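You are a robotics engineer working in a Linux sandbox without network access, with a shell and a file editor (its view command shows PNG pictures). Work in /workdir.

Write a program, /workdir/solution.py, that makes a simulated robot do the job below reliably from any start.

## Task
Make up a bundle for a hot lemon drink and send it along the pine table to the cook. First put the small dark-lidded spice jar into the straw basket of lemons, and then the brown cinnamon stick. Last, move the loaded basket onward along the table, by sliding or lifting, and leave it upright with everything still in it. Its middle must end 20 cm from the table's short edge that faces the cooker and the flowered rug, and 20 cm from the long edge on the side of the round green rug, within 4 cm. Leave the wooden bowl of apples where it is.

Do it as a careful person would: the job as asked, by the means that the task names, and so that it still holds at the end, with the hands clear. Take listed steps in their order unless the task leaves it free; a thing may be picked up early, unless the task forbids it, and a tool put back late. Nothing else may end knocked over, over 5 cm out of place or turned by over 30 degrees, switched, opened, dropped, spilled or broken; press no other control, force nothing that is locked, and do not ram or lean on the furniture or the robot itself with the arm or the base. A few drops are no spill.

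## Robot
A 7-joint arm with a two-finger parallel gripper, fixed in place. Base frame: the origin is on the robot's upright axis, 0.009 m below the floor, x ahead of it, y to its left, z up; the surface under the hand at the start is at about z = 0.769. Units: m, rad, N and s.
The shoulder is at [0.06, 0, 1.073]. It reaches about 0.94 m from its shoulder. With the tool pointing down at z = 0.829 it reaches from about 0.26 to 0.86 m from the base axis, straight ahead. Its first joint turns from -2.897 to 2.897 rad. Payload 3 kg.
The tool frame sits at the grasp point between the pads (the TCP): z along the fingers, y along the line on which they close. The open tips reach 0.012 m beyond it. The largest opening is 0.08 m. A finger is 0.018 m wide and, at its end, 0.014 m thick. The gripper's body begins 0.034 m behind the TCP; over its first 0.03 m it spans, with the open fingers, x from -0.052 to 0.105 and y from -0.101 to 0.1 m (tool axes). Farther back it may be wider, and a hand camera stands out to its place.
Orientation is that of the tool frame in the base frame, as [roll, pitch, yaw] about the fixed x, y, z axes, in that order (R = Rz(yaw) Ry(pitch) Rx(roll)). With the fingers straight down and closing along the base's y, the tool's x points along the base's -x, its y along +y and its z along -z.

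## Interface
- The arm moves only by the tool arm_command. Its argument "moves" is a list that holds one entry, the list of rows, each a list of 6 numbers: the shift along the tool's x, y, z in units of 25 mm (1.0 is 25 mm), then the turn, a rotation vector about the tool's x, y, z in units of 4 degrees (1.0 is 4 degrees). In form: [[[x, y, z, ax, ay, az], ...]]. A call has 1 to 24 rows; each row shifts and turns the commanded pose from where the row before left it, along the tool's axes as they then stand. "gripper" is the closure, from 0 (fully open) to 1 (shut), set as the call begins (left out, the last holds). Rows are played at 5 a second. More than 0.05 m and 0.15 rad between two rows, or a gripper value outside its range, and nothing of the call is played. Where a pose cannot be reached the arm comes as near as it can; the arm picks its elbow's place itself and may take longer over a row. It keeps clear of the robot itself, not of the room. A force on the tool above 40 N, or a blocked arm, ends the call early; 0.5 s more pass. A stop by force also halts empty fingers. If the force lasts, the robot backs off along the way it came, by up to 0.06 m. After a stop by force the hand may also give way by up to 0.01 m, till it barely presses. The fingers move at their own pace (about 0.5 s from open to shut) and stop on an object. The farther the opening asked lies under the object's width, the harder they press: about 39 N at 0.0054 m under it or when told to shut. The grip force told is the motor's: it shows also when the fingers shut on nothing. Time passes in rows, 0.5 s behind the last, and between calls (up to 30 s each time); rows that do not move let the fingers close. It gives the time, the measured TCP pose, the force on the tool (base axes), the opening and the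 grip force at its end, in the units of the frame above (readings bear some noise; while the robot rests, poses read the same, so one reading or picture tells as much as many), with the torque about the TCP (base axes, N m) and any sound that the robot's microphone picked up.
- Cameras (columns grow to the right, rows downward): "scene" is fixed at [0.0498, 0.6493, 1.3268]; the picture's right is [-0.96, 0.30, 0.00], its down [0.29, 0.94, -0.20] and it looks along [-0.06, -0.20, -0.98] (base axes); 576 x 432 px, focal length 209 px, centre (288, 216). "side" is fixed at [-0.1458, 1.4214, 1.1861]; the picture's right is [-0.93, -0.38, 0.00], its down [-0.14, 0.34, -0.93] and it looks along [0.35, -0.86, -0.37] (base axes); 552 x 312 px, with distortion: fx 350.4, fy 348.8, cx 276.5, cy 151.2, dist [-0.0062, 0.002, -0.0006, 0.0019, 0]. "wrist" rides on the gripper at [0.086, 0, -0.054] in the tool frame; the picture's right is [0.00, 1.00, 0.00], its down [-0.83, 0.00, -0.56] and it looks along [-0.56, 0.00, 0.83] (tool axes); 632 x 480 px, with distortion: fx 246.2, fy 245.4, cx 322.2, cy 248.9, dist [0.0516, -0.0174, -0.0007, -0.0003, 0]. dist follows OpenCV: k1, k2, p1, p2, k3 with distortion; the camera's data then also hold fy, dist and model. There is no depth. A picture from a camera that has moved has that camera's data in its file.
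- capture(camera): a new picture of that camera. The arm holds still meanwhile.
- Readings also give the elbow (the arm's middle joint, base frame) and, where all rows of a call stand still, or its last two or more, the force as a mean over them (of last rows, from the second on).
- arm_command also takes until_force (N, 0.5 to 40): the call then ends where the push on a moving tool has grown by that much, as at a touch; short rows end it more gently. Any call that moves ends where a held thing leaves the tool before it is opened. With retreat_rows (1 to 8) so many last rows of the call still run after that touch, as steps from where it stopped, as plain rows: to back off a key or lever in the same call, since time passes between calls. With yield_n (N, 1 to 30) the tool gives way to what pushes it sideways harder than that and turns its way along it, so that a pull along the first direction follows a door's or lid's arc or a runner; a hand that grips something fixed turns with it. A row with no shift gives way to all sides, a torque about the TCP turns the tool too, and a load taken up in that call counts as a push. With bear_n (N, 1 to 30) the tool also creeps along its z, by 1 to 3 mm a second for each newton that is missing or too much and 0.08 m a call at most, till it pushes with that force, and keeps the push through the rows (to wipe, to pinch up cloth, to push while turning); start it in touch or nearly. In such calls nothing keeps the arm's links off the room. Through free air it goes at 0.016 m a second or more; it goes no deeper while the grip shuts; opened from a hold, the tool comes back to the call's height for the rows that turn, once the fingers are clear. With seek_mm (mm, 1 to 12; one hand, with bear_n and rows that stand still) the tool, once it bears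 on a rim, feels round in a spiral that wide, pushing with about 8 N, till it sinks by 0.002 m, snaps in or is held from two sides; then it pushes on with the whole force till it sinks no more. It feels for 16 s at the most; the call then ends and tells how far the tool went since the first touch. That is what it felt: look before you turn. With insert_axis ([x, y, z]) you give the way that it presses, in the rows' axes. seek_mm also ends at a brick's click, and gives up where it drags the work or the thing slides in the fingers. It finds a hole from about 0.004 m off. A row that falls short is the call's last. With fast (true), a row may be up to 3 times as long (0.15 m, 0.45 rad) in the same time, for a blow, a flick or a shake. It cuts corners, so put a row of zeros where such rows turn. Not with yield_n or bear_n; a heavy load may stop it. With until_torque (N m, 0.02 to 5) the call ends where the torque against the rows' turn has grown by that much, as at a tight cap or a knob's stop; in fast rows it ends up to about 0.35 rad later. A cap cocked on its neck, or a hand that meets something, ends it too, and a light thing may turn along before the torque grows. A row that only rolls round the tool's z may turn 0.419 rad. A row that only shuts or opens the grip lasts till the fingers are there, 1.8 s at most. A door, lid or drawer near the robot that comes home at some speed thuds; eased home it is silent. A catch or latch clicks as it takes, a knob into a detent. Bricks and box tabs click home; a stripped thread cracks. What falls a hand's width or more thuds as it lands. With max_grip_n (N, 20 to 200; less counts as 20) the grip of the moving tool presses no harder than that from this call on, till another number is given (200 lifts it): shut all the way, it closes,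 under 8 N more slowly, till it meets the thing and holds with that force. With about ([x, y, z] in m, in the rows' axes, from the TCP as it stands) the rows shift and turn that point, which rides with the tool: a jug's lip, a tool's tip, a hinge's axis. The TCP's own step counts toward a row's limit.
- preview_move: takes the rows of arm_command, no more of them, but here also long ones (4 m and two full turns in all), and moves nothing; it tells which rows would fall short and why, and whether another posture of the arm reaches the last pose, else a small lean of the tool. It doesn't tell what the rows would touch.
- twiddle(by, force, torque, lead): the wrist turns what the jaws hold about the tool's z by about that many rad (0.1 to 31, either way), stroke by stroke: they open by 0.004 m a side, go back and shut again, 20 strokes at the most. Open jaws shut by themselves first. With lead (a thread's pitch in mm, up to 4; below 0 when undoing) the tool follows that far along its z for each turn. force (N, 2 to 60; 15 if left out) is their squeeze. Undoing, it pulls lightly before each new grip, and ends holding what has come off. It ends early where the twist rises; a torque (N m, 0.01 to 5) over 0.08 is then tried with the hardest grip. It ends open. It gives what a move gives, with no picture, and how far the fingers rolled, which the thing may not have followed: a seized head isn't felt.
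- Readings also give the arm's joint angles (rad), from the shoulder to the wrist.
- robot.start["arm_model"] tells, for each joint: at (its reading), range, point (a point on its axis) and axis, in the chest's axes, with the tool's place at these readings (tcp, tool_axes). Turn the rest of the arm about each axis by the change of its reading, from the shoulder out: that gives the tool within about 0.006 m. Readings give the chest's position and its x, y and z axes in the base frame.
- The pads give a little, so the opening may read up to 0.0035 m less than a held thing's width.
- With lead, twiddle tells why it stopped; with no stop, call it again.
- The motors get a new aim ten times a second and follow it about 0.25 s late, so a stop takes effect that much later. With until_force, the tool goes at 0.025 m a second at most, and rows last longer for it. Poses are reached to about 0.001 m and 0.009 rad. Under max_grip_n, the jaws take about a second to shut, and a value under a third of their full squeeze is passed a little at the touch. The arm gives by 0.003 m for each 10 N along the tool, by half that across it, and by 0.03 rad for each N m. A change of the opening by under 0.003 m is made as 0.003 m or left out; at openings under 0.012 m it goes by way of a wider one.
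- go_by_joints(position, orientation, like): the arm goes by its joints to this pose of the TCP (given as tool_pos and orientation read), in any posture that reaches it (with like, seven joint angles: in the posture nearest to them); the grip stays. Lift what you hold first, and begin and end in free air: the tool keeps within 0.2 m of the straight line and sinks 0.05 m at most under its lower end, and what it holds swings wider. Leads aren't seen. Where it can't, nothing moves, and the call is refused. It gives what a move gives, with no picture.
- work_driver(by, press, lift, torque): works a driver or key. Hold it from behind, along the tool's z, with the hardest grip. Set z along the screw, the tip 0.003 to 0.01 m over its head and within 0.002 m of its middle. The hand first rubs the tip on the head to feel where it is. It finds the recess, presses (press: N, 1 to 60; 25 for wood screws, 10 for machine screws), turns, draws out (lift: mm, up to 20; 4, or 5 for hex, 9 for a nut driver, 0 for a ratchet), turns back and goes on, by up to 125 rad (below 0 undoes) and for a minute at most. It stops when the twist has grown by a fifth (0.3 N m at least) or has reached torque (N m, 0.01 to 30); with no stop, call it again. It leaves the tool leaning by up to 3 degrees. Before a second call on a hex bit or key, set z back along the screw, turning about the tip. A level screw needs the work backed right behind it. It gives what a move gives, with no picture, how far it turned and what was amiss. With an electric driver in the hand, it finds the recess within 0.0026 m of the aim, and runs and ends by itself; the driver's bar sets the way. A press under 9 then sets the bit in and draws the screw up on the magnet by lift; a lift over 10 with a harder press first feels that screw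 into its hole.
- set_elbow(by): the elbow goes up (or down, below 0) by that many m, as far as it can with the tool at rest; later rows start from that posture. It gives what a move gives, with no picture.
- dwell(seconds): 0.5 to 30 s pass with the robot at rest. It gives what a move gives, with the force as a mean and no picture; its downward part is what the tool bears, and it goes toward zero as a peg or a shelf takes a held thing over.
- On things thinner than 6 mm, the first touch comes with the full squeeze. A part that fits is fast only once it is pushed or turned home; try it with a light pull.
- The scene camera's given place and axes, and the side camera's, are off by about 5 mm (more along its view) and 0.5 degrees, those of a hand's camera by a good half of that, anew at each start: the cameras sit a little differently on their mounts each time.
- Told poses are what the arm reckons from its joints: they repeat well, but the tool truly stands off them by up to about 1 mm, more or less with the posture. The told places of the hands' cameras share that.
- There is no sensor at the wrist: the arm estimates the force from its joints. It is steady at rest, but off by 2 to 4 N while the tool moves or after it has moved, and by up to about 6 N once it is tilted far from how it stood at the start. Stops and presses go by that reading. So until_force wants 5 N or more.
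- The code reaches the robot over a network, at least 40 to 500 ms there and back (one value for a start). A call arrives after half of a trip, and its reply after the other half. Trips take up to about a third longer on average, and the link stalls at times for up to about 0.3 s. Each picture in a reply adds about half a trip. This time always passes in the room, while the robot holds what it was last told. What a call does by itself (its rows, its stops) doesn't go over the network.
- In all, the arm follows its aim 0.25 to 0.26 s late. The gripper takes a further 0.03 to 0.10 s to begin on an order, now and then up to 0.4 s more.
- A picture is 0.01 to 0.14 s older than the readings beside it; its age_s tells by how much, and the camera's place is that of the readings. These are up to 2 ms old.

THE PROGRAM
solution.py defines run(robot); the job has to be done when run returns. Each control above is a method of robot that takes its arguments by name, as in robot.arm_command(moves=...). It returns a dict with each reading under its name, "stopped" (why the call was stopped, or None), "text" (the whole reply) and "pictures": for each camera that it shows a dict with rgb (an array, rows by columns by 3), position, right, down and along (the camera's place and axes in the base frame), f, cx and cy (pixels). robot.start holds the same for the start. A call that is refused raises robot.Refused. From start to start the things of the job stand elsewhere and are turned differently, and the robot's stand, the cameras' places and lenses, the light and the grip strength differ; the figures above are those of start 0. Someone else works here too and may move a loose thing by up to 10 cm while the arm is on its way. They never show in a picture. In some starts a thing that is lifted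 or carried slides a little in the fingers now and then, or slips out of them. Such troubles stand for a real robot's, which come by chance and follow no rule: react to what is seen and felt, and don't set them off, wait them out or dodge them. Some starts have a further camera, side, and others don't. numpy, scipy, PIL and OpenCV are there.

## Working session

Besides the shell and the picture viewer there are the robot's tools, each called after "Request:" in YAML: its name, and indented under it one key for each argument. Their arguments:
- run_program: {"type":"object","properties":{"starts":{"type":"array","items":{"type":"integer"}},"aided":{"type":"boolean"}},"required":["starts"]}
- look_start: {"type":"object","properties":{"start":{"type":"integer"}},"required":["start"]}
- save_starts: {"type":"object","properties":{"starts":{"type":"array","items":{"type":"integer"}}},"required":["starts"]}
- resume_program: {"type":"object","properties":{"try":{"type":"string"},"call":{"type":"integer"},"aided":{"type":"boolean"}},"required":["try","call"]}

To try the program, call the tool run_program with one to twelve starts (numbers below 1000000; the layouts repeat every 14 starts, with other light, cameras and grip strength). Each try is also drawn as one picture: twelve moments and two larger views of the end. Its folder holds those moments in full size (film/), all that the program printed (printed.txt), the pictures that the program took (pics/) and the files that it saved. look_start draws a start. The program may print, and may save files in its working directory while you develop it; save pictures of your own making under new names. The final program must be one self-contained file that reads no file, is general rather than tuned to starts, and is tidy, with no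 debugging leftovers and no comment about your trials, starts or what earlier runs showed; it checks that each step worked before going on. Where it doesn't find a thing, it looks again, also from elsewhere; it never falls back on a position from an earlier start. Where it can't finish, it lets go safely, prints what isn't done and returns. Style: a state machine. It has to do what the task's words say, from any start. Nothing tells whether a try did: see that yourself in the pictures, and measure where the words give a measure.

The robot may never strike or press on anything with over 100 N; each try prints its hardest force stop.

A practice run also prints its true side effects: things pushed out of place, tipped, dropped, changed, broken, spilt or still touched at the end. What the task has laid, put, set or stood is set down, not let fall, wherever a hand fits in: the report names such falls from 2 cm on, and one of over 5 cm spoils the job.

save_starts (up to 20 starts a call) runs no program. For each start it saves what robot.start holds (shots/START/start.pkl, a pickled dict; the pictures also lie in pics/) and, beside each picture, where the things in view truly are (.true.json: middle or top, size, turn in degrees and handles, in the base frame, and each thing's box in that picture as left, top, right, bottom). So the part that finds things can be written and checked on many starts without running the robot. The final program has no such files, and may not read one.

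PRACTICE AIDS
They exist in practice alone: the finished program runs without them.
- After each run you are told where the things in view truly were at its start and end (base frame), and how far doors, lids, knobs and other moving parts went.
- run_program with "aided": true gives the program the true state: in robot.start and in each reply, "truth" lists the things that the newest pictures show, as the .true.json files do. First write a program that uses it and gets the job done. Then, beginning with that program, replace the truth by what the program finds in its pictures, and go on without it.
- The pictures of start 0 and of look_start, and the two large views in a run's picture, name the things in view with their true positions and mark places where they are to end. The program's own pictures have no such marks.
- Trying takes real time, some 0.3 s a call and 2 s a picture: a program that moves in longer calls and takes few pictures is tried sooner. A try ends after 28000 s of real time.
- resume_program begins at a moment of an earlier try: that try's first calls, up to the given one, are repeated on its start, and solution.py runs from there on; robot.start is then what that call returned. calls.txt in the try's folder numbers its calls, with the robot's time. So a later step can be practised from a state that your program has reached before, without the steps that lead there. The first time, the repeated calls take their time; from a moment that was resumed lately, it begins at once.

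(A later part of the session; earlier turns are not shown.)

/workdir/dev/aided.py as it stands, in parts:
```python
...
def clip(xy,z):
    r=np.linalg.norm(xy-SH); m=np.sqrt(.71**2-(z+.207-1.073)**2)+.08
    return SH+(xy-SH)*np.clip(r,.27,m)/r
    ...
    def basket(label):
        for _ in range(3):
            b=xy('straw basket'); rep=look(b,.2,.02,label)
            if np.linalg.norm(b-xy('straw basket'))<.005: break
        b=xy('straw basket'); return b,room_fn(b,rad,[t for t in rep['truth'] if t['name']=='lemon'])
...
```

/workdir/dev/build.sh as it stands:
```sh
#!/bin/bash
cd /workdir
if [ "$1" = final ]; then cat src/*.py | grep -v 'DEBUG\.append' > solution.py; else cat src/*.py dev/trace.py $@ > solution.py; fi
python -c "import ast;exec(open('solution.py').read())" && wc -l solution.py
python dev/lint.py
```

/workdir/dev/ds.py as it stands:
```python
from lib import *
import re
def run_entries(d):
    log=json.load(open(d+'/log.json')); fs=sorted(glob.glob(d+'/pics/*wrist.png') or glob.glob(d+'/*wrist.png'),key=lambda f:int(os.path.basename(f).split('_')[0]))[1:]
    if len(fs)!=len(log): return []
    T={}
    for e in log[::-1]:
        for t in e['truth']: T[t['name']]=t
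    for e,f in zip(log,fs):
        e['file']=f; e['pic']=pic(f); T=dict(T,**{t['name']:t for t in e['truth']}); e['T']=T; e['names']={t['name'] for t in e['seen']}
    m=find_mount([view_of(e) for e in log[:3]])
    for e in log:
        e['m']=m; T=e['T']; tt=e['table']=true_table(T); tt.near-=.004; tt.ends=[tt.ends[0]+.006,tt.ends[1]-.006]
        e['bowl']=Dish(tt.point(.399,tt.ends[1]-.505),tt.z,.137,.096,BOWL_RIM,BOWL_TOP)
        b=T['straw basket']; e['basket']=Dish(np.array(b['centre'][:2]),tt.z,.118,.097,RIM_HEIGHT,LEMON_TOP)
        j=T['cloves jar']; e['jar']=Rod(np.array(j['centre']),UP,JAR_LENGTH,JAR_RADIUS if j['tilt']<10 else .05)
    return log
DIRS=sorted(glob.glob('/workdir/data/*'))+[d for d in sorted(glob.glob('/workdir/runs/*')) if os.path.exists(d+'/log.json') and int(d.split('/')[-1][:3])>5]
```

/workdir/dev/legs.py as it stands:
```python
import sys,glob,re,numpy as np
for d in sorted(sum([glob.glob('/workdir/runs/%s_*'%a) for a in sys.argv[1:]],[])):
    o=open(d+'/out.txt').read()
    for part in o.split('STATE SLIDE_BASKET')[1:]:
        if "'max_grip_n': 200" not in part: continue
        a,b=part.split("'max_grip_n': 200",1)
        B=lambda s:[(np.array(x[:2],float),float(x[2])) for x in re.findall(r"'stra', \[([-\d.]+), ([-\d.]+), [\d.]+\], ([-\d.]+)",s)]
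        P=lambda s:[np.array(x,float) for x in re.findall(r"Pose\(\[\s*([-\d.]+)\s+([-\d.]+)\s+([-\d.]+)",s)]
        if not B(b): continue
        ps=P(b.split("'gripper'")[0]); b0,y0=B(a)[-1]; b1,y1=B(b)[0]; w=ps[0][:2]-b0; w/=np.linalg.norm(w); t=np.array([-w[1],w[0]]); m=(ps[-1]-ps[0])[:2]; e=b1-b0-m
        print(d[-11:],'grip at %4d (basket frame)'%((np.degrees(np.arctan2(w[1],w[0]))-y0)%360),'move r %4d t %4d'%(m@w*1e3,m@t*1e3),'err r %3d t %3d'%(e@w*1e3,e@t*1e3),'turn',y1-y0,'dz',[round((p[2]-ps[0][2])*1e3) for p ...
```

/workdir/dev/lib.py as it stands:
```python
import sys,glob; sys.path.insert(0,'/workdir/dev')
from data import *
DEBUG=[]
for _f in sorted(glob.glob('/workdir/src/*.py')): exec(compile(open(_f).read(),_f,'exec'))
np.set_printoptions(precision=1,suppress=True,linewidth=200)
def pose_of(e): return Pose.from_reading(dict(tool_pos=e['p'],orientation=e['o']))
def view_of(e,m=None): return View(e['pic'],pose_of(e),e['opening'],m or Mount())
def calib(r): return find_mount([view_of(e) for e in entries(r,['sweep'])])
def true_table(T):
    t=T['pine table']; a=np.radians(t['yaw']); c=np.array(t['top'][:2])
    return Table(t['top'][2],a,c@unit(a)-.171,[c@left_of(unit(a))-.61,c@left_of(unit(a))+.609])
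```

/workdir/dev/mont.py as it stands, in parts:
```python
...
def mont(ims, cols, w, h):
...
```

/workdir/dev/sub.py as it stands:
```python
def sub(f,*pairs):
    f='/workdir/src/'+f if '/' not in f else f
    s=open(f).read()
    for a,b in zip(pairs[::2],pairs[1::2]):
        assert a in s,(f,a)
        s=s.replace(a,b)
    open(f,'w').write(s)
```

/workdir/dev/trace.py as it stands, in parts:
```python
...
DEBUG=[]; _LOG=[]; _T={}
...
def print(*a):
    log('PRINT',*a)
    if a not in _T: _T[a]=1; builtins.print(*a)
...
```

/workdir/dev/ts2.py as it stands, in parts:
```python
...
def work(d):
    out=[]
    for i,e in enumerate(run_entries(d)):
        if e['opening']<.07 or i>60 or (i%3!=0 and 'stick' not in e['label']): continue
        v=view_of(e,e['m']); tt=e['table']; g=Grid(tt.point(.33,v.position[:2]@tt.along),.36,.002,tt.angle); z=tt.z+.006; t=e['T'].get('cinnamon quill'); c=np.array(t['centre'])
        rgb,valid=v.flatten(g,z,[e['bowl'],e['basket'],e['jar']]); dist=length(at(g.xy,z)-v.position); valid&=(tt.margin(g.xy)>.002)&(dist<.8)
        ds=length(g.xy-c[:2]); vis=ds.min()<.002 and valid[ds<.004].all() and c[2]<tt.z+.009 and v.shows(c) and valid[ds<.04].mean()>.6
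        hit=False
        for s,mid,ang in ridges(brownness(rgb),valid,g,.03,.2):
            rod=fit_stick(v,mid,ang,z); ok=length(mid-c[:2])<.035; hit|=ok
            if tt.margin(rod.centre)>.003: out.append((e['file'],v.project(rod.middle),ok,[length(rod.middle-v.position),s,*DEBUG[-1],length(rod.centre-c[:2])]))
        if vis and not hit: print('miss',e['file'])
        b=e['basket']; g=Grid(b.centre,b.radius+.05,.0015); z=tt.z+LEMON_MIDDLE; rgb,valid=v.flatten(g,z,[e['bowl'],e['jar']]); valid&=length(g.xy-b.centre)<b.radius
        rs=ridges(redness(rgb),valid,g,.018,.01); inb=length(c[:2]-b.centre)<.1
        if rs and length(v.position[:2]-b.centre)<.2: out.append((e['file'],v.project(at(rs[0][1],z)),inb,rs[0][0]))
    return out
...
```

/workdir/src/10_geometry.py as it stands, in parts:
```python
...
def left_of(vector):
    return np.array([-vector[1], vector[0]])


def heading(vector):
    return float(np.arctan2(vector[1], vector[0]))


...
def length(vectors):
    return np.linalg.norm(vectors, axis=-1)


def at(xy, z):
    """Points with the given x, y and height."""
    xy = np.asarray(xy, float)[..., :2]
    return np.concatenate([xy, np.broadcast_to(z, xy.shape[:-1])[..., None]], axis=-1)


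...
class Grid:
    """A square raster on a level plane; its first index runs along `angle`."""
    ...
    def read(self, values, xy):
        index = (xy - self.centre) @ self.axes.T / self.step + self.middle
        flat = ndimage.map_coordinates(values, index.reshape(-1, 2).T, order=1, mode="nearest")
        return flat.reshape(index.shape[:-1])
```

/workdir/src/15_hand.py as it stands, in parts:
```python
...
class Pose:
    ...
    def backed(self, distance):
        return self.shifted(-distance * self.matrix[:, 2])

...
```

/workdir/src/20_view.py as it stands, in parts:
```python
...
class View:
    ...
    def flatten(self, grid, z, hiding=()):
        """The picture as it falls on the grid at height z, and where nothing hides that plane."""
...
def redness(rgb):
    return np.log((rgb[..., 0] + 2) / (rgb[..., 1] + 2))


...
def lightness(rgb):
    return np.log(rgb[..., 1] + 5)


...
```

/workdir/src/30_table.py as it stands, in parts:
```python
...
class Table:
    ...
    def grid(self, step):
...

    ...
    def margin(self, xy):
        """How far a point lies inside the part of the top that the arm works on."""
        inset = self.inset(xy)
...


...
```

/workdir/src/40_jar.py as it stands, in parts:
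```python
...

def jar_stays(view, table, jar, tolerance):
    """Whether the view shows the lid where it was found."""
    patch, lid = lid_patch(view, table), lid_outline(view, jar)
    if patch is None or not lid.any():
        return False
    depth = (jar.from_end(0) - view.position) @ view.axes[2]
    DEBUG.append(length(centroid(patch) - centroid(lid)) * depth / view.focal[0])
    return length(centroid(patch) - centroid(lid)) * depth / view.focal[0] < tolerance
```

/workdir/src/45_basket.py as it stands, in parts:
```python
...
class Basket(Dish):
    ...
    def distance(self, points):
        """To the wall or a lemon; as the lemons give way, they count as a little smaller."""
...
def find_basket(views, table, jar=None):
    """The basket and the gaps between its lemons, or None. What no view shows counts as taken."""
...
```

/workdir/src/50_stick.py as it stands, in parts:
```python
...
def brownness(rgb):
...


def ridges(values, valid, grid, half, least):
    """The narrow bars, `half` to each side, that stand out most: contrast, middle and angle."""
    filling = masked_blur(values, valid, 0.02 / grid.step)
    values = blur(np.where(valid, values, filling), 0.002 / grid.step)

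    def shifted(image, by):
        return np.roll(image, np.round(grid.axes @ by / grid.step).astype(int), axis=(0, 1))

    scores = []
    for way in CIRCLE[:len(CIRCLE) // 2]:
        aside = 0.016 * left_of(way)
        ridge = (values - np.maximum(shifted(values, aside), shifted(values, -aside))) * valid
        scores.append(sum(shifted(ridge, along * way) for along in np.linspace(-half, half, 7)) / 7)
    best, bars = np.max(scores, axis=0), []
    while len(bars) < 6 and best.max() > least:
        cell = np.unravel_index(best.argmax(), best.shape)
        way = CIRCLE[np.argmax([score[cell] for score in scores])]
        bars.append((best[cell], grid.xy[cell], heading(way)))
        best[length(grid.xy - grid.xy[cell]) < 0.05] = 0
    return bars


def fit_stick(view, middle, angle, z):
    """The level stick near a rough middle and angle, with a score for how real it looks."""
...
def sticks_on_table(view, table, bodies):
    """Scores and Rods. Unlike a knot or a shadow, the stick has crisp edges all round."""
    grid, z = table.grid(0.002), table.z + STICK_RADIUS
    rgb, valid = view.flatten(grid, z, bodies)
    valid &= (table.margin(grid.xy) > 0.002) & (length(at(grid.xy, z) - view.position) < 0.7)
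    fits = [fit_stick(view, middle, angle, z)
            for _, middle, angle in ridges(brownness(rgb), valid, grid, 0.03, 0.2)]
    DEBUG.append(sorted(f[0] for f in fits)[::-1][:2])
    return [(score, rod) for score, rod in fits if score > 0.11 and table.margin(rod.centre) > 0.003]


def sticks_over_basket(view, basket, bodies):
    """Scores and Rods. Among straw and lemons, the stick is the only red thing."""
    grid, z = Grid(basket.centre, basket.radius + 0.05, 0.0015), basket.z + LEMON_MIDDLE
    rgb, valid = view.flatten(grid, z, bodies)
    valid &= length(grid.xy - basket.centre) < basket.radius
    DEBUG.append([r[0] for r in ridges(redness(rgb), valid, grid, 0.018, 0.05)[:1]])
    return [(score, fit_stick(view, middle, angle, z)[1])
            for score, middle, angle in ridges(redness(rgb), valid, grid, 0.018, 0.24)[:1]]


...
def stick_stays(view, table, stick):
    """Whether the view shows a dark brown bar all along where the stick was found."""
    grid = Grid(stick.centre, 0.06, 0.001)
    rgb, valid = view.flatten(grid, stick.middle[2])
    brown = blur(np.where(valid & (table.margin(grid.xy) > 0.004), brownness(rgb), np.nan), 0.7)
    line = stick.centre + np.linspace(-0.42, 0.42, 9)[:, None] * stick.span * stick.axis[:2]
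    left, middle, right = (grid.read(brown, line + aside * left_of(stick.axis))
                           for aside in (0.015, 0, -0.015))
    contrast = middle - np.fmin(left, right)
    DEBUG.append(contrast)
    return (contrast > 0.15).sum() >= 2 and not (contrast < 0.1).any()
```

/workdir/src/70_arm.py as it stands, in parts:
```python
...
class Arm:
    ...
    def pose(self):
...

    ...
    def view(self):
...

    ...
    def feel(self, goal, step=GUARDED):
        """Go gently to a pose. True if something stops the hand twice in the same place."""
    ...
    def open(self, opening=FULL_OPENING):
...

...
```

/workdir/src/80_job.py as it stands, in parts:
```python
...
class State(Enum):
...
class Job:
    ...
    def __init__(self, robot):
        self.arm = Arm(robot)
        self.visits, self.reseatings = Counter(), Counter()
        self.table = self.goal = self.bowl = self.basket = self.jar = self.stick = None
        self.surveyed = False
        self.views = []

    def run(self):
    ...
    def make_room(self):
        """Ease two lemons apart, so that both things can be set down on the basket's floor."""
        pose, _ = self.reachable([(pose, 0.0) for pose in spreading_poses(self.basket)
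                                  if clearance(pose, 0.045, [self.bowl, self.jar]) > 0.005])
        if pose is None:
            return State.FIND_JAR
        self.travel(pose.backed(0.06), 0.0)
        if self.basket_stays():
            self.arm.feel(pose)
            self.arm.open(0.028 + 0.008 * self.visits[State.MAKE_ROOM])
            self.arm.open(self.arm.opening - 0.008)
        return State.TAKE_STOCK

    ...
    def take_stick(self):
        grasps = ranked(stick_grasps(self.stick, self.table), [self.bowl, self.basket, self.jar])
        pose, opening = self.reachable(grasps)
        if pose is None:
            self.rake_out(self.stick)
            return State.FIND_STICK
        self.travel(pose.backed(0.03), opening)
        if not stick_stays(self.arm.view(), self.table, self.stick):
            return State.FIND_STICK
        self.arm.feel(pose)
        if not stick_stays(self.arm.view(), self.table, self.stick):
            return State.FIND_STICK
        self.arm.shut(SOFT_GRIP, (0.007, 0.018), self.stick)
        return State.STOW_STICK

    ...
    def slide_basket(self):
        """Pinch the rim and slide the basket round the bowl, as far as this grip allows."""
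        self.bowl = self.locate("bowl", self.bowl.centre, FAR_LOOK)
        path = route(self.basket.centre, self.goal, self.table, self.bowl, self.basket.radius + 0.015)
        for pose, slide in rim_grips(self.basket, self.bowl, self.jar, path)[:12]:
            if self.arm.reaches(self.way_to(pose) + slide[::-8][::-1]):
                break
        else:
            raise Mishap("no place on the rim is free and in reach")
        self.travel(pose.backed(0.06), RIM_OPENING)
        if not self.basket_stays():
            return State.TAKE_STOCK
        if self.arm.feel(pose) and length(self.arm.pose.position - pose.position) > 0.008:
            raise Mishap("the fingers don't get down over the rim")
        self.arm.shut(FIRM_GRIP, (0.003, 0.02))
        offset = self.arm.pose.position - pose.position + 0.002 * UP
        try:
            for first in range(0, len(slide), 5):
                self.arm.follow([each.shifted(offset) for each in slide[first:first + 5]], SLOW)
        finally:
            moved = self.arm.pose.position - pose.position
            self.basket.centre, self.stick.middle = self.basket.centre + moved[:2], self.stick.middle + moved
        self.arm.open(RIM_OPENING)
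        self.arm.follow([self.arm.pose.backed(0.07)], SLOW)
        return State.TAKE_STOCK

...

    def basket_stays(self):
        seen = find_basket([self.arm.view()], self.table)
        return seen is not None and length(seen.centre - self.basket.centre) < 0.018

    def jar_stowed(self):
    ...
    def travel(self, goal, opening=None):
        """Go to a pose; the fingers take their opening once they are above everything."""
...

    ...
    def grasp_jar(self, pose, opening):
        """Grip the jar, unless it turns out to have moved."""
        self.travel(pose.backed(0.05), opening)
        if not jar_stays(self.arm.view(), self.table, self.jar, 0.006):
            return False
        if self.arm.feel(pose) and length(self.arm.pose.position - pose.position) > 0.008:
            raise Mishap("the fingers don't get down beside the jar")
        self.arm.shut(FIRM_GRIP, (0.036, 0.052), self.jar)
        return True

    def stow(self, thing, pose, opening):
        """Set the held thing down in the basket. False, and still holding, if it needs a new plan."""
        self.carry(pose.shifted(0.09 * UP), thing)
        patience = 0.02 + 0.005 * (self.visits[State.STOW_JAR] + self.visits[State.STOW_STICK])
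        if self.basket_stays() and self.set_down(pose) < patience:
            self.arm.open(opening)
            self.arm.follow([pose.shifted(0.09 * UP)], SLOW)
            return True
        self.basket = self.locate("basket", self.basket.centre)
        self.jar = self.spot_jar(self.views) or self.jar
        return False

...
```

Request:
run_program:
  starts: [0,8,1]
  aided: true

```text
start 0: the program ran to its end; ended at 294 s after 192 calls; force stops 0; side effects: none; picture: runs/011_start0/film.png
truly, at the start (base frame, m): cloves jar middle [0.349, 0.284, 0.812], turned 106.0 degrees; straw basket middle [0.554, 0.555, 0.796], turned 45.0 degrees; cinnamon quill middle [0.038, 0.572, 0.775], turned -116.0 degrees; pine table top [0.25, 0.489, 0.769], turned 45.0 degrees; red apple middle [0.29, 0.714, 0.836], turned -175.0 degrees; red apple middle [0.376, 0.683, 0.838], turned -45.0 degrees; teak fruit bowl middle [0.341, 0.718, 0.813], turned 45.0 degrees
truly, at the end (base frame, m): cloves jar middle [-0.025, 0.795, 0.817], turned 94.0 degrees; straw basket middle [-0.016, 0.787, 0.796], turned 30.0 degrees; cinnamon quill middle [-0.003, 0.733, 0.78], turned -145.0 degrees; pine table top [0.25, 0.489, 0.769], turned 45.0 degrees; lemon middle [-0.086, 0.771, 0.801], turned -119.0 degrees; lemon middle [-0.045, 0.721, 0.801], turned -70.0 degrees; lemon middle [-0.074, 0.834, 0.802], turned -173.0 degrees; lemon middle [0.044, 0.774, 0.803], turned 49.0 degrees; lemon middle [0.007, 0.838, 0.801], turned 113.0 degrees; red apple middle [0.29, 0.714, 0.836], turned -175.0 degrees; teak fruit bowl middle [0.341, 0.718, 0.813], turned 45.0 degrees; red apple middle [0.362, 0.763, 0.836], turned 65.0 degrees
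STOW_STICK: the thing slipped out of the fingers.
The jar and the stick are in the basket, which stands 0.5 cm from the cook's place.

start 8: the program ran to its end; ended at 231 s after 143 calls; force stops 0; side effects: none; picture: runs/011_start8/film.png
truly, at the start (base frame, m): cloves jar middle [0.351, -0.285, 0.802], turned -174.0 degrees; straw basket middle [0.462, -0.58, 0.784], turned -45.0 degrees; cinnamon quill middle [0.206, -0.243, 0.766], turned -36.0 degrees; pine table top [0.397, -0.276, 0.76], turned -45.0 degrees
truly, at the end (base frame, m): cloves jar middle [0.699, -0.018, 0.807], turned -167.0 degrees; straw basket middle [0.692, -0.007, 0.784], turned -38.0 degrees; cinnamon quill middle [0.66, 0.023, 0.77], turned -104.0 degrees; pine table top [0.397, -0.276, 0.76], turned -45.0 degrees; lemon middle [0.682, 0.059, 0.789], turned 144.0 degrees; lemon middle [0.744, 0.035, 0.79], turned 104.0 degrees; lemon middle [0.636, -0.032, 0.79], turned -100.0 degrees; lemon middle [0.753, -0.032, 0.79], turned 49.0 degrees; lemon middle [0.694, -0.074, 0.792], turned -40.0 degrees; red apple middle [0.622, -0.317, 0.826], turned 95.0 degrees; teak fruit bowl middle [0.626, -0.367, 0.804], turned -45.0 degrees; red apple middle [0.671, -0.388, 0.826], turned -25.0 degrees
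The jar and the stick are in the basket, which stands 0.7 cm from the cook's place.

start 1: the program ran to its end; ended at 256 s after 197 calls; force stops 0; side effects: none; picture: runs/011_start1/film.png
truly, at the start (base frame, m): cloves jar middle [0.409, 0.405, 0.797], turned 40.0 degrees; straw basket middle [0.596, 0.534, 0.781], turned 45.0 degrees; cinnamon quill middle [0.164, 0.495, 0.761], turned 131.0 degrees; pine table top [0.292, 0.47, 0.755], turned 45.0 degrees
truly, at the end (base frame, m): cloves jar middle [0.593, 0.544, 0.802], turned 36.0 degrees; straw basket middle [0.596, 0.533, 0.781], turned 44.0 degrees; cinnamon quill middle [0.164, 0.495, 0.761], turned 131.0 degrees; pine table top [0.292, 0.47, 0.755], turned 45.0 degrees; red apple middle [0.334, 0.695, 0.822], turned -175.0 degrees
Stopped, as the stick is nowhere to be seen. Not done: putting the stick into the basket; moving the basket to the cook.
```

```bash
cd /workdir && python dev/sum.py 011; python dev/legs.py 011; grep "find_stick\|find_mount" runs/011_start1/out.txt | cut -c1-170 | head -8; cat > dev/ts5.py <<'E'
from ds import *
E=run_entries('/workdir/runs/'+sys.argv[1]); np.set_printoptions(precision=2); ims=[]
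E=sorted(E,key=lambda e:length(np.array(e['p'])-e['T']['cinnamon quill']['centre']))[:int(sys.argv[2])]
for e in E:
    v=view_of(e,e['m']); t=e['T']['cinnamon quill']; g=Grid(t['centre'],.07,.002,np.radians(t['yaw']+90)); rgb,ok=v.flatten(g,t['centre'][2])
    p=rgb[25:45].mean(0)[23:48:2]; print(e['label'],'red',redness(p),'\n light',lightness(p))
    ims.append((e['label'],np.clip(v.flatten(Grid(t['centre'],.1,.0007),t['centre'][2])[0],0,255).astype(np.uint8)))
cv2.imwrite('tmp/a.png',mont(ims,4,280,280)[...,::-1])
E
python dev/ts5.py 011_start1 3
```

```text
011_start0 SG.R.R.jJjJ>.kK>!.kK>.B.B. dz [-2.0, -1.0] goal(-4,-6) basket(-6,-10) turn -15 bowl(0,0) clov foot 5 t0 cinn foot 5 t0 down ['0.0006', '0.0056']
011_start1 SG.R.R.jJ>.kKkKkKkKkKkKk dz [-4.0, -1.5] goal(2,-6) basket(231,-579) turn -1 bowl(0,0) clov foot 5 t0 cinn foot 0 t0 down ['0.0005']
011_start8 SG.R.R.jJjJ>.kK>.B. dz [-1.0, -2.5] goal(-6,-7) basket(-11,-10) turn 7 bowl(0,0) clov foot 4 t0 cinn foot 4 t0 down ['-0.0008', '0.0028']
/011_start0 grip at  262 (basket frame) move r -540 t -306 err r   5 t  22 turn -7.0 dz [0, 5, 5, 5, 5, 5, 5]
/011_start0 grip at  262 (basket frame) move r    1 t  -40 err r   4 t  16 turn -8.0 dz [0]
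/011_start8 grip at  277 (basket frame) move r -599 t -156 err r   6 t -12 turn 7.0 dz [0, 6, 3, 2, 2, 2, 2]
    find_mount Mount(offset=array([-0.0028,  0.003 ,  0.0012]), gain=array([0.9157, 1.0204, 0.9432], dtype=float32))  0.1s
    find_stick Rod([0.1679 0.4944 0.757 ] h40 t90 L0.086) [[0], [0.03575, 0.03415], [0.03596, 0.0311], [0.213, 0.0319]] 1.3s
    find_stick Rod([0.167  0.4924 0.7595] h40 t90 L0.090) [[0, 0], [0.1341, 0.07276]] 0.7s
    find_stick Rod([0.1686 0.4947 0.7595] h40 t90 L0.084) [[0.05168, 0.01796], [0.1426, 0.08029]] 0.8s
    find_stick Rod([0.1665 0.4929 0.7595] h40 t90 L0.090) [[0.06757, 0.05002], [0.1384, 0.01671]] 0.8s
    find_stick Rod([0.1684 0.4945 0.7595] h40 t90 L0.084) [[0.06709, 0.03996], [0.1364, 0.07764]] 0.7s
    find_stick Rod([0.1666 0.4925 0.7595] h39 t90 L0.089) [[0.05644, 0.005552], [0.1456, 0.0384]] 0.8s
    find_stick Rod([0.1694 0.4935 0.7595] h40 t90 L0.083) [[0.03676, 0.03088], [0.1308, 0.0531]] 0.7s
31 red [0.27 0.36 0.48 0.5  0.49 0.48 0.48 0.47 0.52 0.5  0.46 0.43 0.4 ] 
 light [4.52 4.53 4.63 4.51 4.32 4.25 4.37 4.54 4.37 4.61 4.74 4.81 4.87]
37 red [0.27 0.41 0.48 0.5  0.49 0.48 0.48 0.47 0.53 0.5  0.46 0.43 0.4 ] 
 light [4.5  4.67 4.62 4.51 4.32 4.28 4.38 4.54 4.35 4.6  4.73 4.8  4.86]
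43 red [0.28 0.31 0.48 0.5  0.5  0.48 0.49 0.48 0.53 0.51 0.47 0.43 0.4 ] 
 light [4.41 4.39 4.51 4.42 4.19 4.12 4.24 4.43 4.25 4.49 4.62 4.69 4.76]
```

View /workdir/tmp/a.png

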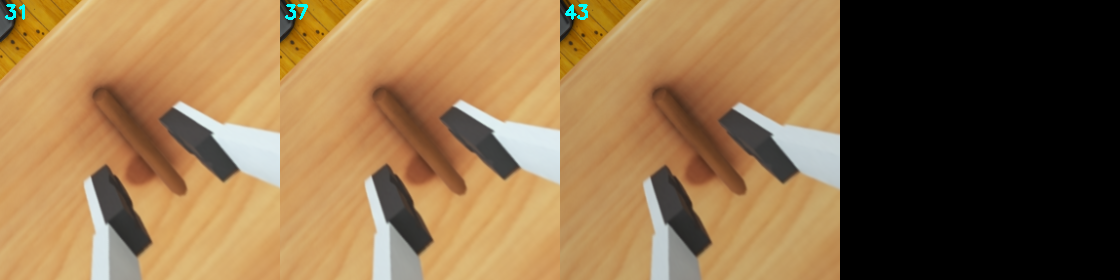

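```bash
cd /workdir && grep "stick_stays" runs/011_start1/out.txt | cut -c1-170 | head -4; cat > dev/ts5.py <<'E'
from ds import *
E=run_entries('/workdir/runs/'+sys.argv[1]); np.set_printoptions(precision=2); ims=[]
for i in sys.argv[2:]:
    e=E[int(i)]; v=view_of(e,e['m']); t=e['T']['cinnamon quill']; z=t['centre'][2]
    g=Grid(t['centre'],.15,.002); rgb,ok=v.flatten(g,z); ok&=e['table'].margin(g.xy)>0
    G=Grid(t['centre'],.07,.0005); rgb2=v.flatten(G,z)[0]; im=np.clip(rgb2,0,255).astype(np.uint8)
    for s,mid,a in ridges(brownness(rgb),ok,g,.03,.1)[:2]:
        q,rod=fit_stick(v,mid,a,z); print(i,'%.2f'%s,(mid-t['centre'][:2])*1e3,np.degrees(a).round(),'%.2f'%q,(rod.centre-t['centre'][:2])*1e3,rod.span,t['size']); im[(abs(rod.distance(at(G.xy,z)))<.0003)&(np.indices(im.shape[:2]).sum(0)%4==0)]=[0,0,255]
    ims+=[(i,im)]+[('',np.dstack([cv2.normalize(f(rgb2),None,0,255,cv2.NORM_MINMAX)]*3).astype(np.uint8)) for f in(redness,lightness,blueness)]
cv2.imwrite('tmp/a.png',mont(ims,4,250,250)[...,::-1])
E
python dev/ts5.py 011_start1 28 29; grep -B4 -m1 "0.1341" runs/011_start1/out.txt | cut -c1-100
```

```text
    stick_stays False [[ 0.1646  0.1843  0.2522  0.2968  0.27    0.0674 -0.1757  0.219   0.5041]] 0.0s
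    stick_stays False [[ 0.2583  0.2608  0.3552  0.3271  0.2507 -0.1019 -0.1466  0.2363  0.5105]] 0.0s
    stick_stays False [[ 0.1742  0.1883  0.2487  0.2922  0.2598  0.0677 -0.161   0.2293  0.4714]] 0.0s
    stick_stays False [[ 0.2628  0.2704  0.3615  0.3378  0.2407 -0.0834 -0.1663  0.2362  0.4962]] 0.0s
28 0.23 [-24. -16.] 45.0 0.05 [-5.26 -8.02] 0.07231954541771382 [0.012, 0.086, 0.013]
28 0.20 [136. 120.] 105.0 0.01 [142.24 108.07] 0.051203510156687795 [0.012, 0.086, 0.013]
29 0.25 [ -14. -128.] 135.0 0.02 [  -5.09 -139.24] 0.07221808054129518 [0.012, 0.086, 0.013]
29 0.21 [-92. -48.] 135.0 0.00 [-81.16 -62.26] 0.07280144464481834 [0.012, 0.086, 0.013]
      #81 10  Pose([0.1982 0.4684 0.954 ] y78 tw-41 l0) F [0.3, 0.5, 0.6] q [1.2 2.4 0.  0.7] o 0.08
      #82 PIC 26 [('clov', [0.593, 0.544, 0.802], 36.0, 0), ('stra', [0.596, 0.533, 0.781], 44.0, 0)
      #83 2  Pose([0.1295 0.4819 0.9543] y78 tw-49 l0) F [0.3, -0.3, -0.1] q [1.3 2.4 0.  0.7] o 0.0
      #84 PIC 27 [('clov', [0.593, 0.544, 0.802], 36.0, 0), ('stra', [0.596, 0.533, 0.781], 44.0, 0)
    find_stick Rod([0.167  0.4924 0.7595] h40 t90 L0.090) [[0, 0], [0.1341, 0.07276]] 0.7s
```

View /workdir/tmp/a.png

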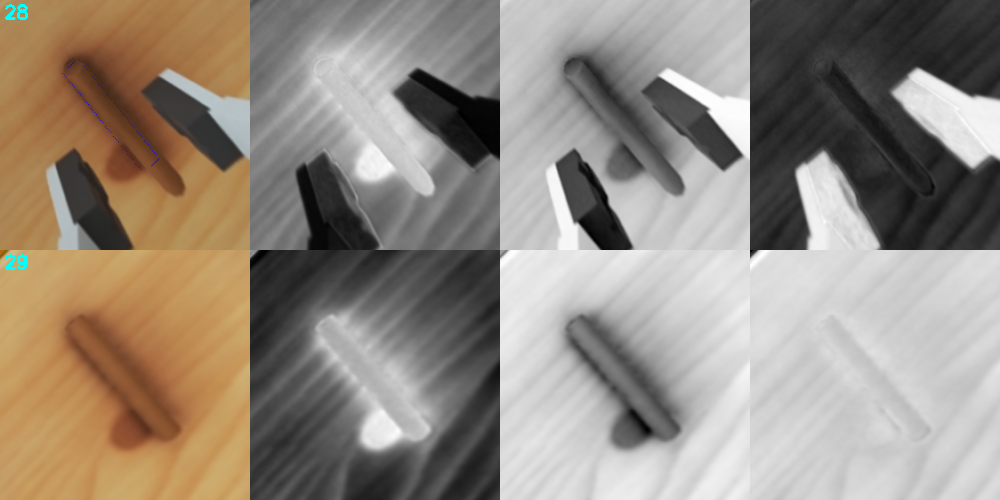

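```bash
cd /workdir && python - <<'E'
import sys,re; sys.path.insert(0,'dev')
from sub import sub
sub('50_stick.py','''def ridges(values, valid, grid, half, least):
    """The narrow bars, `half` to each side, that stand out most: contrast, middle and angle."""''','''def ridges(values, valid, grid, half, flank, least):
    """The narrow bars that stand out most from their flanks: contrast, middle and angle."""''',
'0.002 / grid.step)\n\n    def shifted','0.14 * flank / grid.step)\n\n    def shifted','aside = 0.016 * left_of(way)','aside = flank * left_of(way)',
'grid, 0.03, 0.2)]','grid, 0.036, 0.024, 0.18)]\n    fits = [fit_stick(view, rod.centre, heading(rod.axis), z) for score, rod in fits if score > 0.02]','grid, 0.018, 0.05','grid, 0.018, 0.016, 0.05','grid, 0.018, 0.24','grid, 0.018, 0.016, 0.24',
'''for aside in (0.015, 0, -0.015))
    contrast = middle - np.fmin(left, right)
    DEBUG.append(contrast)
    return (contrast > 0.15).sum() >= 2 and not (contrast < 0.1).any()''','''for aside in (0.018, 0, -0.018))
    contrast = middle - np.fmin(left, right)
    DEBUG.append((contrast, middle - np.nanmedian(brown)))
    bare = (contrast < 0.1) & (middle < np.nanmedian(brown) + 0.15)
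    return (contrast > 0.15).sum() >= 2 and not bare.any()''')
sub('dev/ts2.py','''valid,g,.03,.2):
            rod=fit_stick(v,mid,ang,z); ok=length(mid-c[:2])<.035; hit|=ok''','''valid,g,.036,.024,.18):
            q0,rod=fit_stick(v,mid,ang,z); q,rod=fit_stick(v,rod.centre,heading(rod.axis),z); ok=length(rod.centre-c[:2])<.035; hit|=ok''','s,*DEBUG[-1],','s,q0,q,','g,.018,.01','g,.018,.016,.01','i%3!=0','i%2!=0')
s=open('dev/ts2.py').read(); s=s[:s.index("    d,s,s1")]+'''    d,s,q0,q,err=X.T; full=np.array([50<r[1][0]<580 and 50<r[1][1] for r in R])&(d<.65)
    for n,x in dict(s=s,q0=q0,q=q).items():
        for m in(d<.38,d>=.38): print(n,np.sort(x[ok&full&m])[:8],np.sort(x[~ok&m])[-6:])
    print(np.sort(err[ok&full&(d<.38)])[::-4])
    def crop(f,p,h):
        im=cv2.copyMakeBorder(cv2.imread(f),150,150,150,150,0); x,y=(p+150).astype(int); return im[y-h:y+h,x-h:x+h]
    I=list(np.argsort(np.where(ok&full,q,9))[:8])+list(np.argsort(-q*~ok)[:8])
    cv2.imwrite('tmp/a.png',mont([('%.3f'%q[i],crop(R[i][0],R[i][1],55)) for i in I],8,150,150))
'''
open('dev/ts2.py','w').write(s)
E
time OMP_NUM_THREADS=1 timeout 560 python dev/ts2.py
```

```text
basket true [0.1, 0.11, 0.12, 0.31, 0.32, 0.32, 0.32, 0.33, 0.33, 0.34, 0.35, 0.35, 0.36, 0.36, 0.36, 0.36, 0.37, 0.37, 0.38, 0.39, 0.4, 0.41, 0.41, 0.41, 0.46, 0.46, 0.48, 0.48, 0.49, 0.49, 0.49, 0.5, 0.51] false [0.16, 0.16, 0.17, 0.17, 0.17, 0.17, 0.17, 0.17, 0.18, 0.18, 0.18, 0.18]
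s [0.267 0.31  0.311 0.311 0.312 0.314 0.314 0.315] [0.42  0.435 0.443 0.456 0.462 0.466]
s [0.207 0.217 0.225 0.246 0.254 0.255 0.266 0.282] [0.507 0.52  0.638 0.647 0.65  0.653]
q0 [0.015 0.12  0.134 0.143 0.148 0.148 0.15  0.169] [0.06  0.062 0.062 0.069 0.072 0.096]
q0 [0.098 0.107 0.109 0.154 0.163 0.167 0.168 0.174] [0.069 0.073 0.081 0.092 0.099 0.101]
q [0.017 0.12  0.127 0.134 0.145 0.148 0.151 0.163] [0.063 0.064 0.067 0.067 0.07  0.096]
q [0.105 0.107 0.11  0.124 0.159 0.164 0.168 0.175] [0.092 0.096 0.109 0.115 0.124 0.155]
[0.032 0.004 0.004 0.003 0.003 0.002 0.002 0.002 0.002 0.002 0.002 0.001 0.001 0.001 0.001]
real	2m8.701s
user	4m5.027s
sys	0m1.487s
```

View /workdir/tmp/a.png

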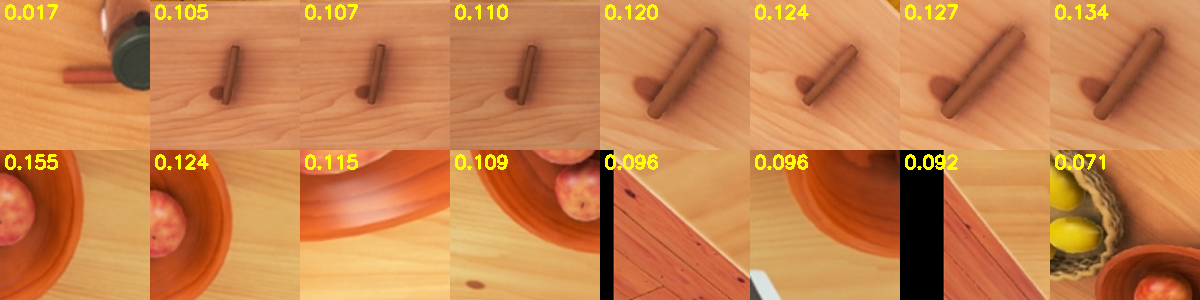

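```bash
cd /workdir && python - <<'E'
import sys,re; sys.path.insert(0,'dev')
from sub import sub
sub('50_stick.py','\n    fits = [fit_stick(view, rod.centre, heading(rod.axis), z) for score, rod in fits if score > 0.02]','',
'if score > 0.11 and table.margin(rod.centre) > 0.003]','if score > 0.09 and grid.read(valid * 1.0, rod.centre) > 0.9]','table.margin(grid.xy) > 0.002','table.margin(grid.xy) > 0.005')
sub('80_job.py','''        self.travel(pose.backed(0.03), opening)
        if not stick_stays(self.arm.view(), self.table, self.stick):
            return State.FIND_STICK
        self.arm.feel(pose)
        if not stick_stays(self.arm.view(), self.table, self.stick):
''','''        self.travel(pose.backed(0.03), opening)
        if self.seems_moved(self.stick, stick_stays):
            return State.FIND_STICK
        self.arm.feel(pose)
        if self.seems_moved(self.stick, stick_stays):
''','''        if not jar_stays(self.arm.view(), self.table, self.jar, 0.006):
''','''        if self.seems_moved(self.jar, jar_stays):
''','''        if self.basket_stays():''','''        if not self.seems_moved(self.basket, basket_stays):''',
'''        if not self.basket_stays():''','''        if self.seems_moved(self.basket, basket_stays):''',
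'''        if self.basket_stays() and''','''        if not self.seems_moved(self.basket, basket_stays) and''',
'''    def basket_stays(self):
        seen = find_basket([self.arm.view()], self.table)
        return seen is not None and length(seen.centre - self.basket.centre) < 0.018
''','''    def seems_moved(self, thing, stays):
        """A last look before a touch. It gives way once two fuller looks have proved it wrong."""
        if stays(self.arm.view(), self.table, thing):
            return False
        self.doubted.append(thing.centre)
        return (length(self.doubted - thing.centre) < 0.006).sum() < 3
''','''        self.views = []
''','''        self.views, self.doubted = [], []
''')
sub('40_jar.py','def jar_stays(view, table, jar, tolerance):','def jar_stays(view, table, jar):','< tolerance','< 0.006')
open('src/45_basket.py','a').write('''def basket_stays(view, table, basket):
    seen = find_basket([view], table)
    return seen is not None and length(seen.centre - basket.centre) < 0.018


''')
E
dev/build.sh
```

```text
1657 solution.py
undefined set() set()
unused set()
```

Request:
run_program:
  starts: [1,3,4,5,9,10,11,12,13]
  aided: true

```text
start 1: the program ran to its end; ended at 216 s after 145 calls; force stops 0; side effects: none; picture: runs/012_start1/film.png
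truly, at the start (base frame, m): cloves jar middle [0.409, 0.405, 0.797], turned 40.0 degrees; straw basket middle [0.596, 0.534, 0.781], turned 45.0 degrees; cinnamon quill middle [0.164, 0.495, 0.761], turned 131.0 degrees; pine table top [0.292, 0.47, 0.755], turned 45.0 degrees
truly, at the end (base frame, m): cloves jar middle [0.031, 0.791, 0.802], turned 37.0 degrees; straw basket middle [0.033, 0.777, 0.781], turned 45.0 degrees; cinnamon quill middle [0.063, 0.736, 0.766], turned -125.0 degrees; pine table top [0.292, 0.47, 0.755], turned 45.0 degrees; lemon middle [-0.025, 0.746, 0.786], turned -96.0 degrees; lemon middle [0.034, 0.711, 0.786], turned -46.0 degrees; lemon middle [-0.016, 0.823, 0.787], turned -168.0 degrees; lemon middle [0.06, 0.837, 0.786], turned 120.0 degrees; lemon middle [0.1, 0.778, 0.788], turned 58.0 degrees; red apple middle [0.334, 0.695, 0.822], turned -175.0 degrees; teak fruit bowl middle [0.385, 0.699, 0.799], turned 45.0 degrees; red apple middle [0.406, 0.744, 0.822], turned 65.0 degrees
The jar and the stick are in the basket, which stands 0.7 cm from the cook's place.

start 3: the program ran to its end; ended at 313 s after 158 calls; force stops 0; side effects: none; picture: runs/012_start3/film.png
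truly, at the start (base frame, m): cloves jar middle [0.58, 0.233, 0.799], turned 18.0 degrees; straw basket middle [0.566, 0.552, 0.781], turned 47.0 degrees; cinnamon quill middle [0.135, 0.406, 0.762], turned 147.0 degrees; pine table top [0.265, 0.473, 0.756], turned 47.0 degrees; red apple middle [0.296, 0.699, 0.823], turned -173.0 degrees
truly, at the end (base frame, m): cloves jar middle [-0.011, 0.778, 0.803], turned 39.0 degrees; straw basket middle [-0.004, 0.771, 0.781], turned 45.0 degrees; cinnamon quill middle [0.027, 0.726, 0.766], turned 52.0 degrees; pine table top [0.265, 0.473, 0.756], turned 47.0 degrees; lemon middle [-0.061, 0.739, 0.786], turned -95.0 degrees; lemon middle [-0.01, 0.705, 0.787], turned -57.0 degrees; lemon middle [-0.053, 0.813, 0.787], turned -167.0 degrees; lemon middle [0.059, 0.774, 0.788], turned 63.0 degrees; lemon middle [0.02, 0.829, 0.786], turned 121.0 degrees; red apple middle [0.296, 0.699, 0.823], turned -173.0 degrees; teak fruit bowl middle [0.346, 0.706, 0.8], turned 47.0 degrees; red apple middle [0.365, 0.752, 0.823], turned 67.0 degrees
The jar and the stick are in the basket, which stands 1.3 cm from the cook's place.

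start 4: the program ran to its end; ended at 244 s after 158 calls; force stops 0; side effects: none; picture: runs/012_start4/film.png
truly, at the start (base frame, m): cloves jar middle [0.205, 0.317, 0.798], turned 121.0 degrees; straw basket middle [0.573, 0.487, 0.782], turned 44.0 degrees; cinnamon quill middle [0.241, 0.371, 0.762], turned -114.0 degrees; pine table top [0.268, 0.425, 0.756], turned 44.0 degrees; lemon middle [0.512, 0.455, 0.787], turned -97.0 degrees; lemon middle [0.585, 0.421, 0.788], turned -25.0 degrees; lemon middle [0.524, 0.533, 0.789], turned -169.0 degrees
truly, at the end (base frame, m): cloves jar middle [0.01, 0.736, 0.803], turned 100.0 degrees; straw basket middle [0.013, 0.733, 0.782], turned 45.0 degrees; cinnamon quill middle [0.067, 0.751, 0.767], turned -46.0 degrees; pine table top [0.268, 0.425, 0.756], turned 44.0 degrees; lemon middle [-0.049, 0.702, 0.787], turned -96.0 degrees; lemon middle [-0.038, 0.78, 0.789], turned -168.0 degrees; lemon middle [0.025, 0.668, 0.788], turned -24.0 degrees; lemon middle [0.08, 0.712, 0.79], turned 30.0 degrees; lemon middle [0.03, 0.8, 0.788], turned 133.0 degrees; red apple middle [0.312, 0.65, 0.822], turned -176.0 degrees; teak fruit bowl middle [0.362, 0.653, 0.8], turned 44.0 degrees; red apple middle [0.384, 0.698, 0.822], turned 64.0 degrees
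The jar and the stick are in the basket, which stands 0.5 cm from the cook's place.

start 5: the program ran to its end; ended at 352 s after 243 calls; force stops 0; side effects: none; picture: runs/012_start5/film.png
truly, at the start (base frame, m): cloves jar middle [0.616, -0.104, 0.795], turned -22.0 degrees; straw basket middle [0.814, 0.094, 0.779], turned 7.0 degrees; cinnamon quill middle [0.555, 0.291, 0.759], turned 100.0 degrees; pine table top [0.533, 0.23, 0.752], turned 7.0 degrees; red apple middle [0.704, 0.382, 0.819], turned 147.0 degrees
truly, at the end (base frame, m): cloves jar middle [0.815, 0.101, 0.8], turned -138.0 degrees; straw basket middle [0.814, 0.094, 0.779], turned 7.0 degrees; cinnamon quill middle [0.601, 0.242, 0.759], turned 95.0 degrees; pine table top [0.533, 0.23, 0.752], turned 7.0 degrees; lemon middle [0.803, 0.161, 0.786], turned 154.0 degrees; lemon middle [0.746, 0.106, 0.784], turned -134.0 degrees; lemon middle [0.874, 0.125, 0.785], turned 82.0 degrees; lemon middle [0.772, 0.039, 0.785], turned -85.0 degrees; lemon middle [0.864, 0.048, 0.787], turned 16.0 degrees; red apple middle [0.753, 0.305, 0.821], turned -83.0 degrees; red apple middle [0.791, 0.377, 0.819], turned 27.0 degrees; teak fruit bowl middle [0.747, 0.354, 0.796], turned 7.0 degrees; red apple middle [0.704, 0.382, 0.819], turned 147.0 degrees
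STOW_JAR: the thing slipped out of the fingers.
TAKE_STICK: the hand can't get at the thing.
Stopped, as FIND_STICK was tried too often. Not done: putting the stick into the basket; moving the basket to the cook.

start 9: the program ran to its end; ended at 210 s after 132 calls; force stops 0; side effects: none; picture: runs/012_start9/film.png
truly, at the start (base frame, m): cloves jar middle [0.495, 0.041, 0.809], turned -53.0 degrees; straw basket middle [0.724, -0.013, 0.793], turned 3.0 degrees; cinnamon quill middle [0.38, 0.343, 0.773], turned -81.0 degrees; pine table top [0.455, 0.144, 0.766], turned 3.0 degrees; red apple middle [0.637, 0.283, 0.833], turned 143.0 degrees; red apple middle [0.68, 0.202, 0.835], turned -87.0 degrees; teak fruit bowl middle [0.677, 0.252, 0.81], turned 3.0 degrees; red apple middle [0.723, 0.271, 0.833], turned 23.0 degrees
truly, at the end (base frame, m): cloves jar middle [0.468, 0.556, 0.814], turned -56.0 degrees; straw basket middle [0.46, 0.542, 0.793], turned 7.0 degrees; cinnamon quill middle [0.457, 0.488, 0.778], turned 20.0 degrees; pine table top [0.455, 0.144, 0.766], turned 3.0 degrees; lemon middle [0.395, 0.557, 0.798], turned -135.0 degrees; lemon middle [0.452, 0.61, 0.799], turned 152.0 degrees; lemon middle [0.417, 0.488, 0.799], turned -90.0 degrees; lemon middle [0.515, 0.5, 0.801], turned 22.0 degrees; lemon middle [0.524, 0.572, 0.798], turned 79.0 degrees; red apple middle [0.637, 0.283, 0.833], turned 143.0 degrees; teak fruit bowl middle [0.677, 0.252, 0.81], turned 3.0 degrees; red apple middle [0.723, 0.271, 0.833], turned 23.0 degrees
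The jar and the stick are in the basket, which stands 0.5 cm from the cook's place.

start 10: the program ran to its end; ended at 294 s after 233 calls; force stops 0; side effects: none; picture: runs/012_start10/film.png
truly, at the start (base frame, m): cloves jar middle [0.24, 0.449, 0.808], turned -21.0 degrees; straw basket middle [0.612, 0.462, 0.792], turned 38.0 degrees; cinnamon quill middle [0.226, 0.38, 0.771], turned -144.0 degrees; pine table top [0.302, 0.431, 0.766], turned 38.0 degrees; red apple middle [0.369, 0.651, 0.833], turned 178.0 degrees; red apple middle [0.45, 0.61, 0.834], turned -52.0 degrees; lemon middle [0.55, 0.437, 0.797], turned -103.0 degrees; teak fruit bowl middle [0.419, 0.649, 0.81], turned 38.0 degrees; red apple middle [0.445, 0.691, 0.833], turned 58.0 degrees
truly, at the end (base frame, m): cloves jar middle [0.085, 0.758, 0.813], turned -52.0 degrees; straw basket middle [0.073, 0.753, 0.792], turned 45.0 degrees; cinnamon quill middle [0.036, 0.714, 0.776], turned 151.0 degrees; pine table top [0.302, 0.431, 0.766], turned 38.0 degrees; lemon middle [0.011, 0.758, 0.797], turned -139.0 degrees; lemon middle [0.088, 0.693, 0.798], turned -25.0 degrees; lemon middle [0.042, 0.815, 0.798], turned -177.0 degrees; lemon middle [0.144, 0.747, 0.8], turned 41.0 degrees; lemon middle [0.111, 0.815, 0.798], turned 134.0 degrees; red apple middle [0.369, 0.651, 0.833], turned 178.0 degrees; teak fruit bowl middle [0.419, 0.649, 0.81], turned 38.0 degrees; red apple middle [0.445, 0.691, 0.833], turned 58.0 degrees
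STOW_STICK: the thing slipped out of the fingers.
The jar and the stick are in the basket, which stands 0.8 cm from the cook's place.

start 11: the program ran to its end; ended at 212 s after 161 calls; force stops 0; side effects: none; picture: runs/012_start11/film.png
truly, at the start (base frame, m): cloves jar middle [0.618, 0.285, 0.803], turned -69.0 degrees; straw basket middle [0.579, 0.548, 0.786], turned 48.0 degrees; cinnamon quill middle [0.323, 0.311, 0.767], turned -44.0 degrees; pine table top [0.28, 0.463, 0.76], turned 48.0 degrees; lemon middle [0.524, 0.513, 0.791], turned -93.0 degrees; lemon middle [0.596, 0.485, 0.792], turned -21.0 degrees; red apple middle [0.394, 0.665, 0.829], turned -42.0 degrees; lemon middle [0.529, 0.589, 0.792], turned -165.0 degrees; red apple middle [0.307, 0.691, 0.827], turned -172.0 degrees
truly, at the end (base frame, m): cloves jar middle [0.004, 0.76, 0.808], turned -44.0 degrees; straw basket middle [-0.006, 0.755, 0.786], turned 54.0 degrees; cinnamon quill middle [-0.028, 0.706, 0.771], turned -4.0 degrees; pine table top [0.28, 0.463, 0.76], turned 48.0 degrees; lemon middle [-0.064, 0.724, 0.791], turned -101.0 degrees; lemon middle [-0.059, 0.792, 0.792], turned -159.0 degrees; lemon middle [0.028, 0.7, 0.792], turned 0.0 degrees; lemon middle [0.061, 0.757, 0.794], turned 56.0 degrees; lemon middle [0.013, 0.817, 0.792], turned 129.0 degrees; red apple middle [0.307, 0.691, 0.827], turned -172.0 degrees; teak fruit bowl middle [0.357, 0.698, 0.805], turned 48.0 degrees; red apple middle [0.375, 0.744, 0.827], turned 68.0 degrees
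The jar and the stick are in the basket, which stands 0.6 cm from the cook's place.

start 12: the program ran to its end; ended at 350 s after 188 calls; force stops 0; side effects: none; picture: runs/012_start12/film.png
truly, at the start (base frame, m): cloves jar middle [0.461, -0.083, 0.808], turned -23.0 degrees; straw basket middle [0.745, 0.065, 0.791], turned 6.0 degrees; cinnamon quill middle [0.488, 0.159, 0.772], turned 130.0 degrees; pine table top [0.466, 0.203, 0.766], turned 6.0 degrees; red apple middle [0.639, 0.354, 0.832], turned 146.0 degrees; red apple middle [0.687, 0.276, 0.834], turned -84.0 degrees; teak fruit bowl middle [0.681, 0.325, 0.81], turned 6.0 degrees; red apple middle [0.726, 0.347, 0.832], turned 26.0 degrees; lemon middle [0.681, 0.076, 0.796], turned -135.0 degrees; lemon middle [0.735, 0.127, 0.797], turned 153.0 degrees
truly, at the end (base frame, m): cloves jar middle [0.459, 0.605, 0.813], turned -7.0 degrees; straw basket middle [0.45, 0.603, 0.791], turned 4.0 degrees; cinnamon quill middle [0.403, 0.602, 0.777], turned 129.0 degrees; pine table top [0.466, 0.203, 0.766], turned 6.0 degrees; lemon middle [0.398, 0.644, 0.796], turned 148.0 degrees; lemon middle [0.456, 0.656, 0.797], turned 143.0 degrees; lemon middle [0.431, 0.549, 0.796], turned -57.0 degrees; lemon middle [0.5, 0.566, 0.798], turned 7.0 degrees; lemon middle [0.518, 0.621, 0.796], turned 122.0 degrees; red apple middle [0.639, 0.354, 0.832], turned 146.0 degrees; teak fruit bowl middle [0.681, 0.325, 0.81], turned 6.0 degrees; red apple middle [0.726, 0.347, 0.832], turned 26.0 degrees
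The jar and the stick are in the basket, which stands 0.9 cm from the cook's place.

start 13: the program ran to its end; ended at 233 s after 163 calls; force stops 0; side effects: none; picture: runs/012_start13/film.png
truly, at the start (base frame, m): cloves jar middle [0.226, 0.445, 0.811], turned 48.0 degrees; straw basket middle [0.62, 0.519, 0.794], turned 45.0 degrees; cinnamon quill middle [0.479, 0.375, 0.775], turned 129.0 degrees; pine table top [0.315, 0.454, 0.769], turned 45.0 degrees
truly, at the end (base frame, m): cloves jar middle [0.043, 0.766, 0.816], turned 10.0 degrees; straw basket middle [0.048, 0.757, 0.794], turned 30.0 degrees; cinnamon quill middle [0.054, 0.707, 0.78], turned -139.0 degrees; pine table top [0.315, 0.454, 0.769], turned 45.0 degrees; lemon middle [-0.012, 0.741, 0.799], turned -107.0 degrees; lemon middle [0.025, 0.696, 0.799], turned -80.0 degrees; lemon middle [-0.005, 0.801, 0.8], turned -166.0 degrees; lemon middle [0.108, 0.743, 0.801], turned 46.0 degrees; lemon middle [0.073, 0.806, 0.799], turned 114.0 degrees; red apple middle [0.357, 0.679, 0.836], turned -175.0 degrees; teak fruit bowl middle [0.408, 0.683, 0.813], turned 45.0 degrees; red apple middle [0.429, 0.728, 0.836], turned 65.0 degrees
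The jar and the stick are in the basket, which stands 0.4 cm from the cook's place.
```

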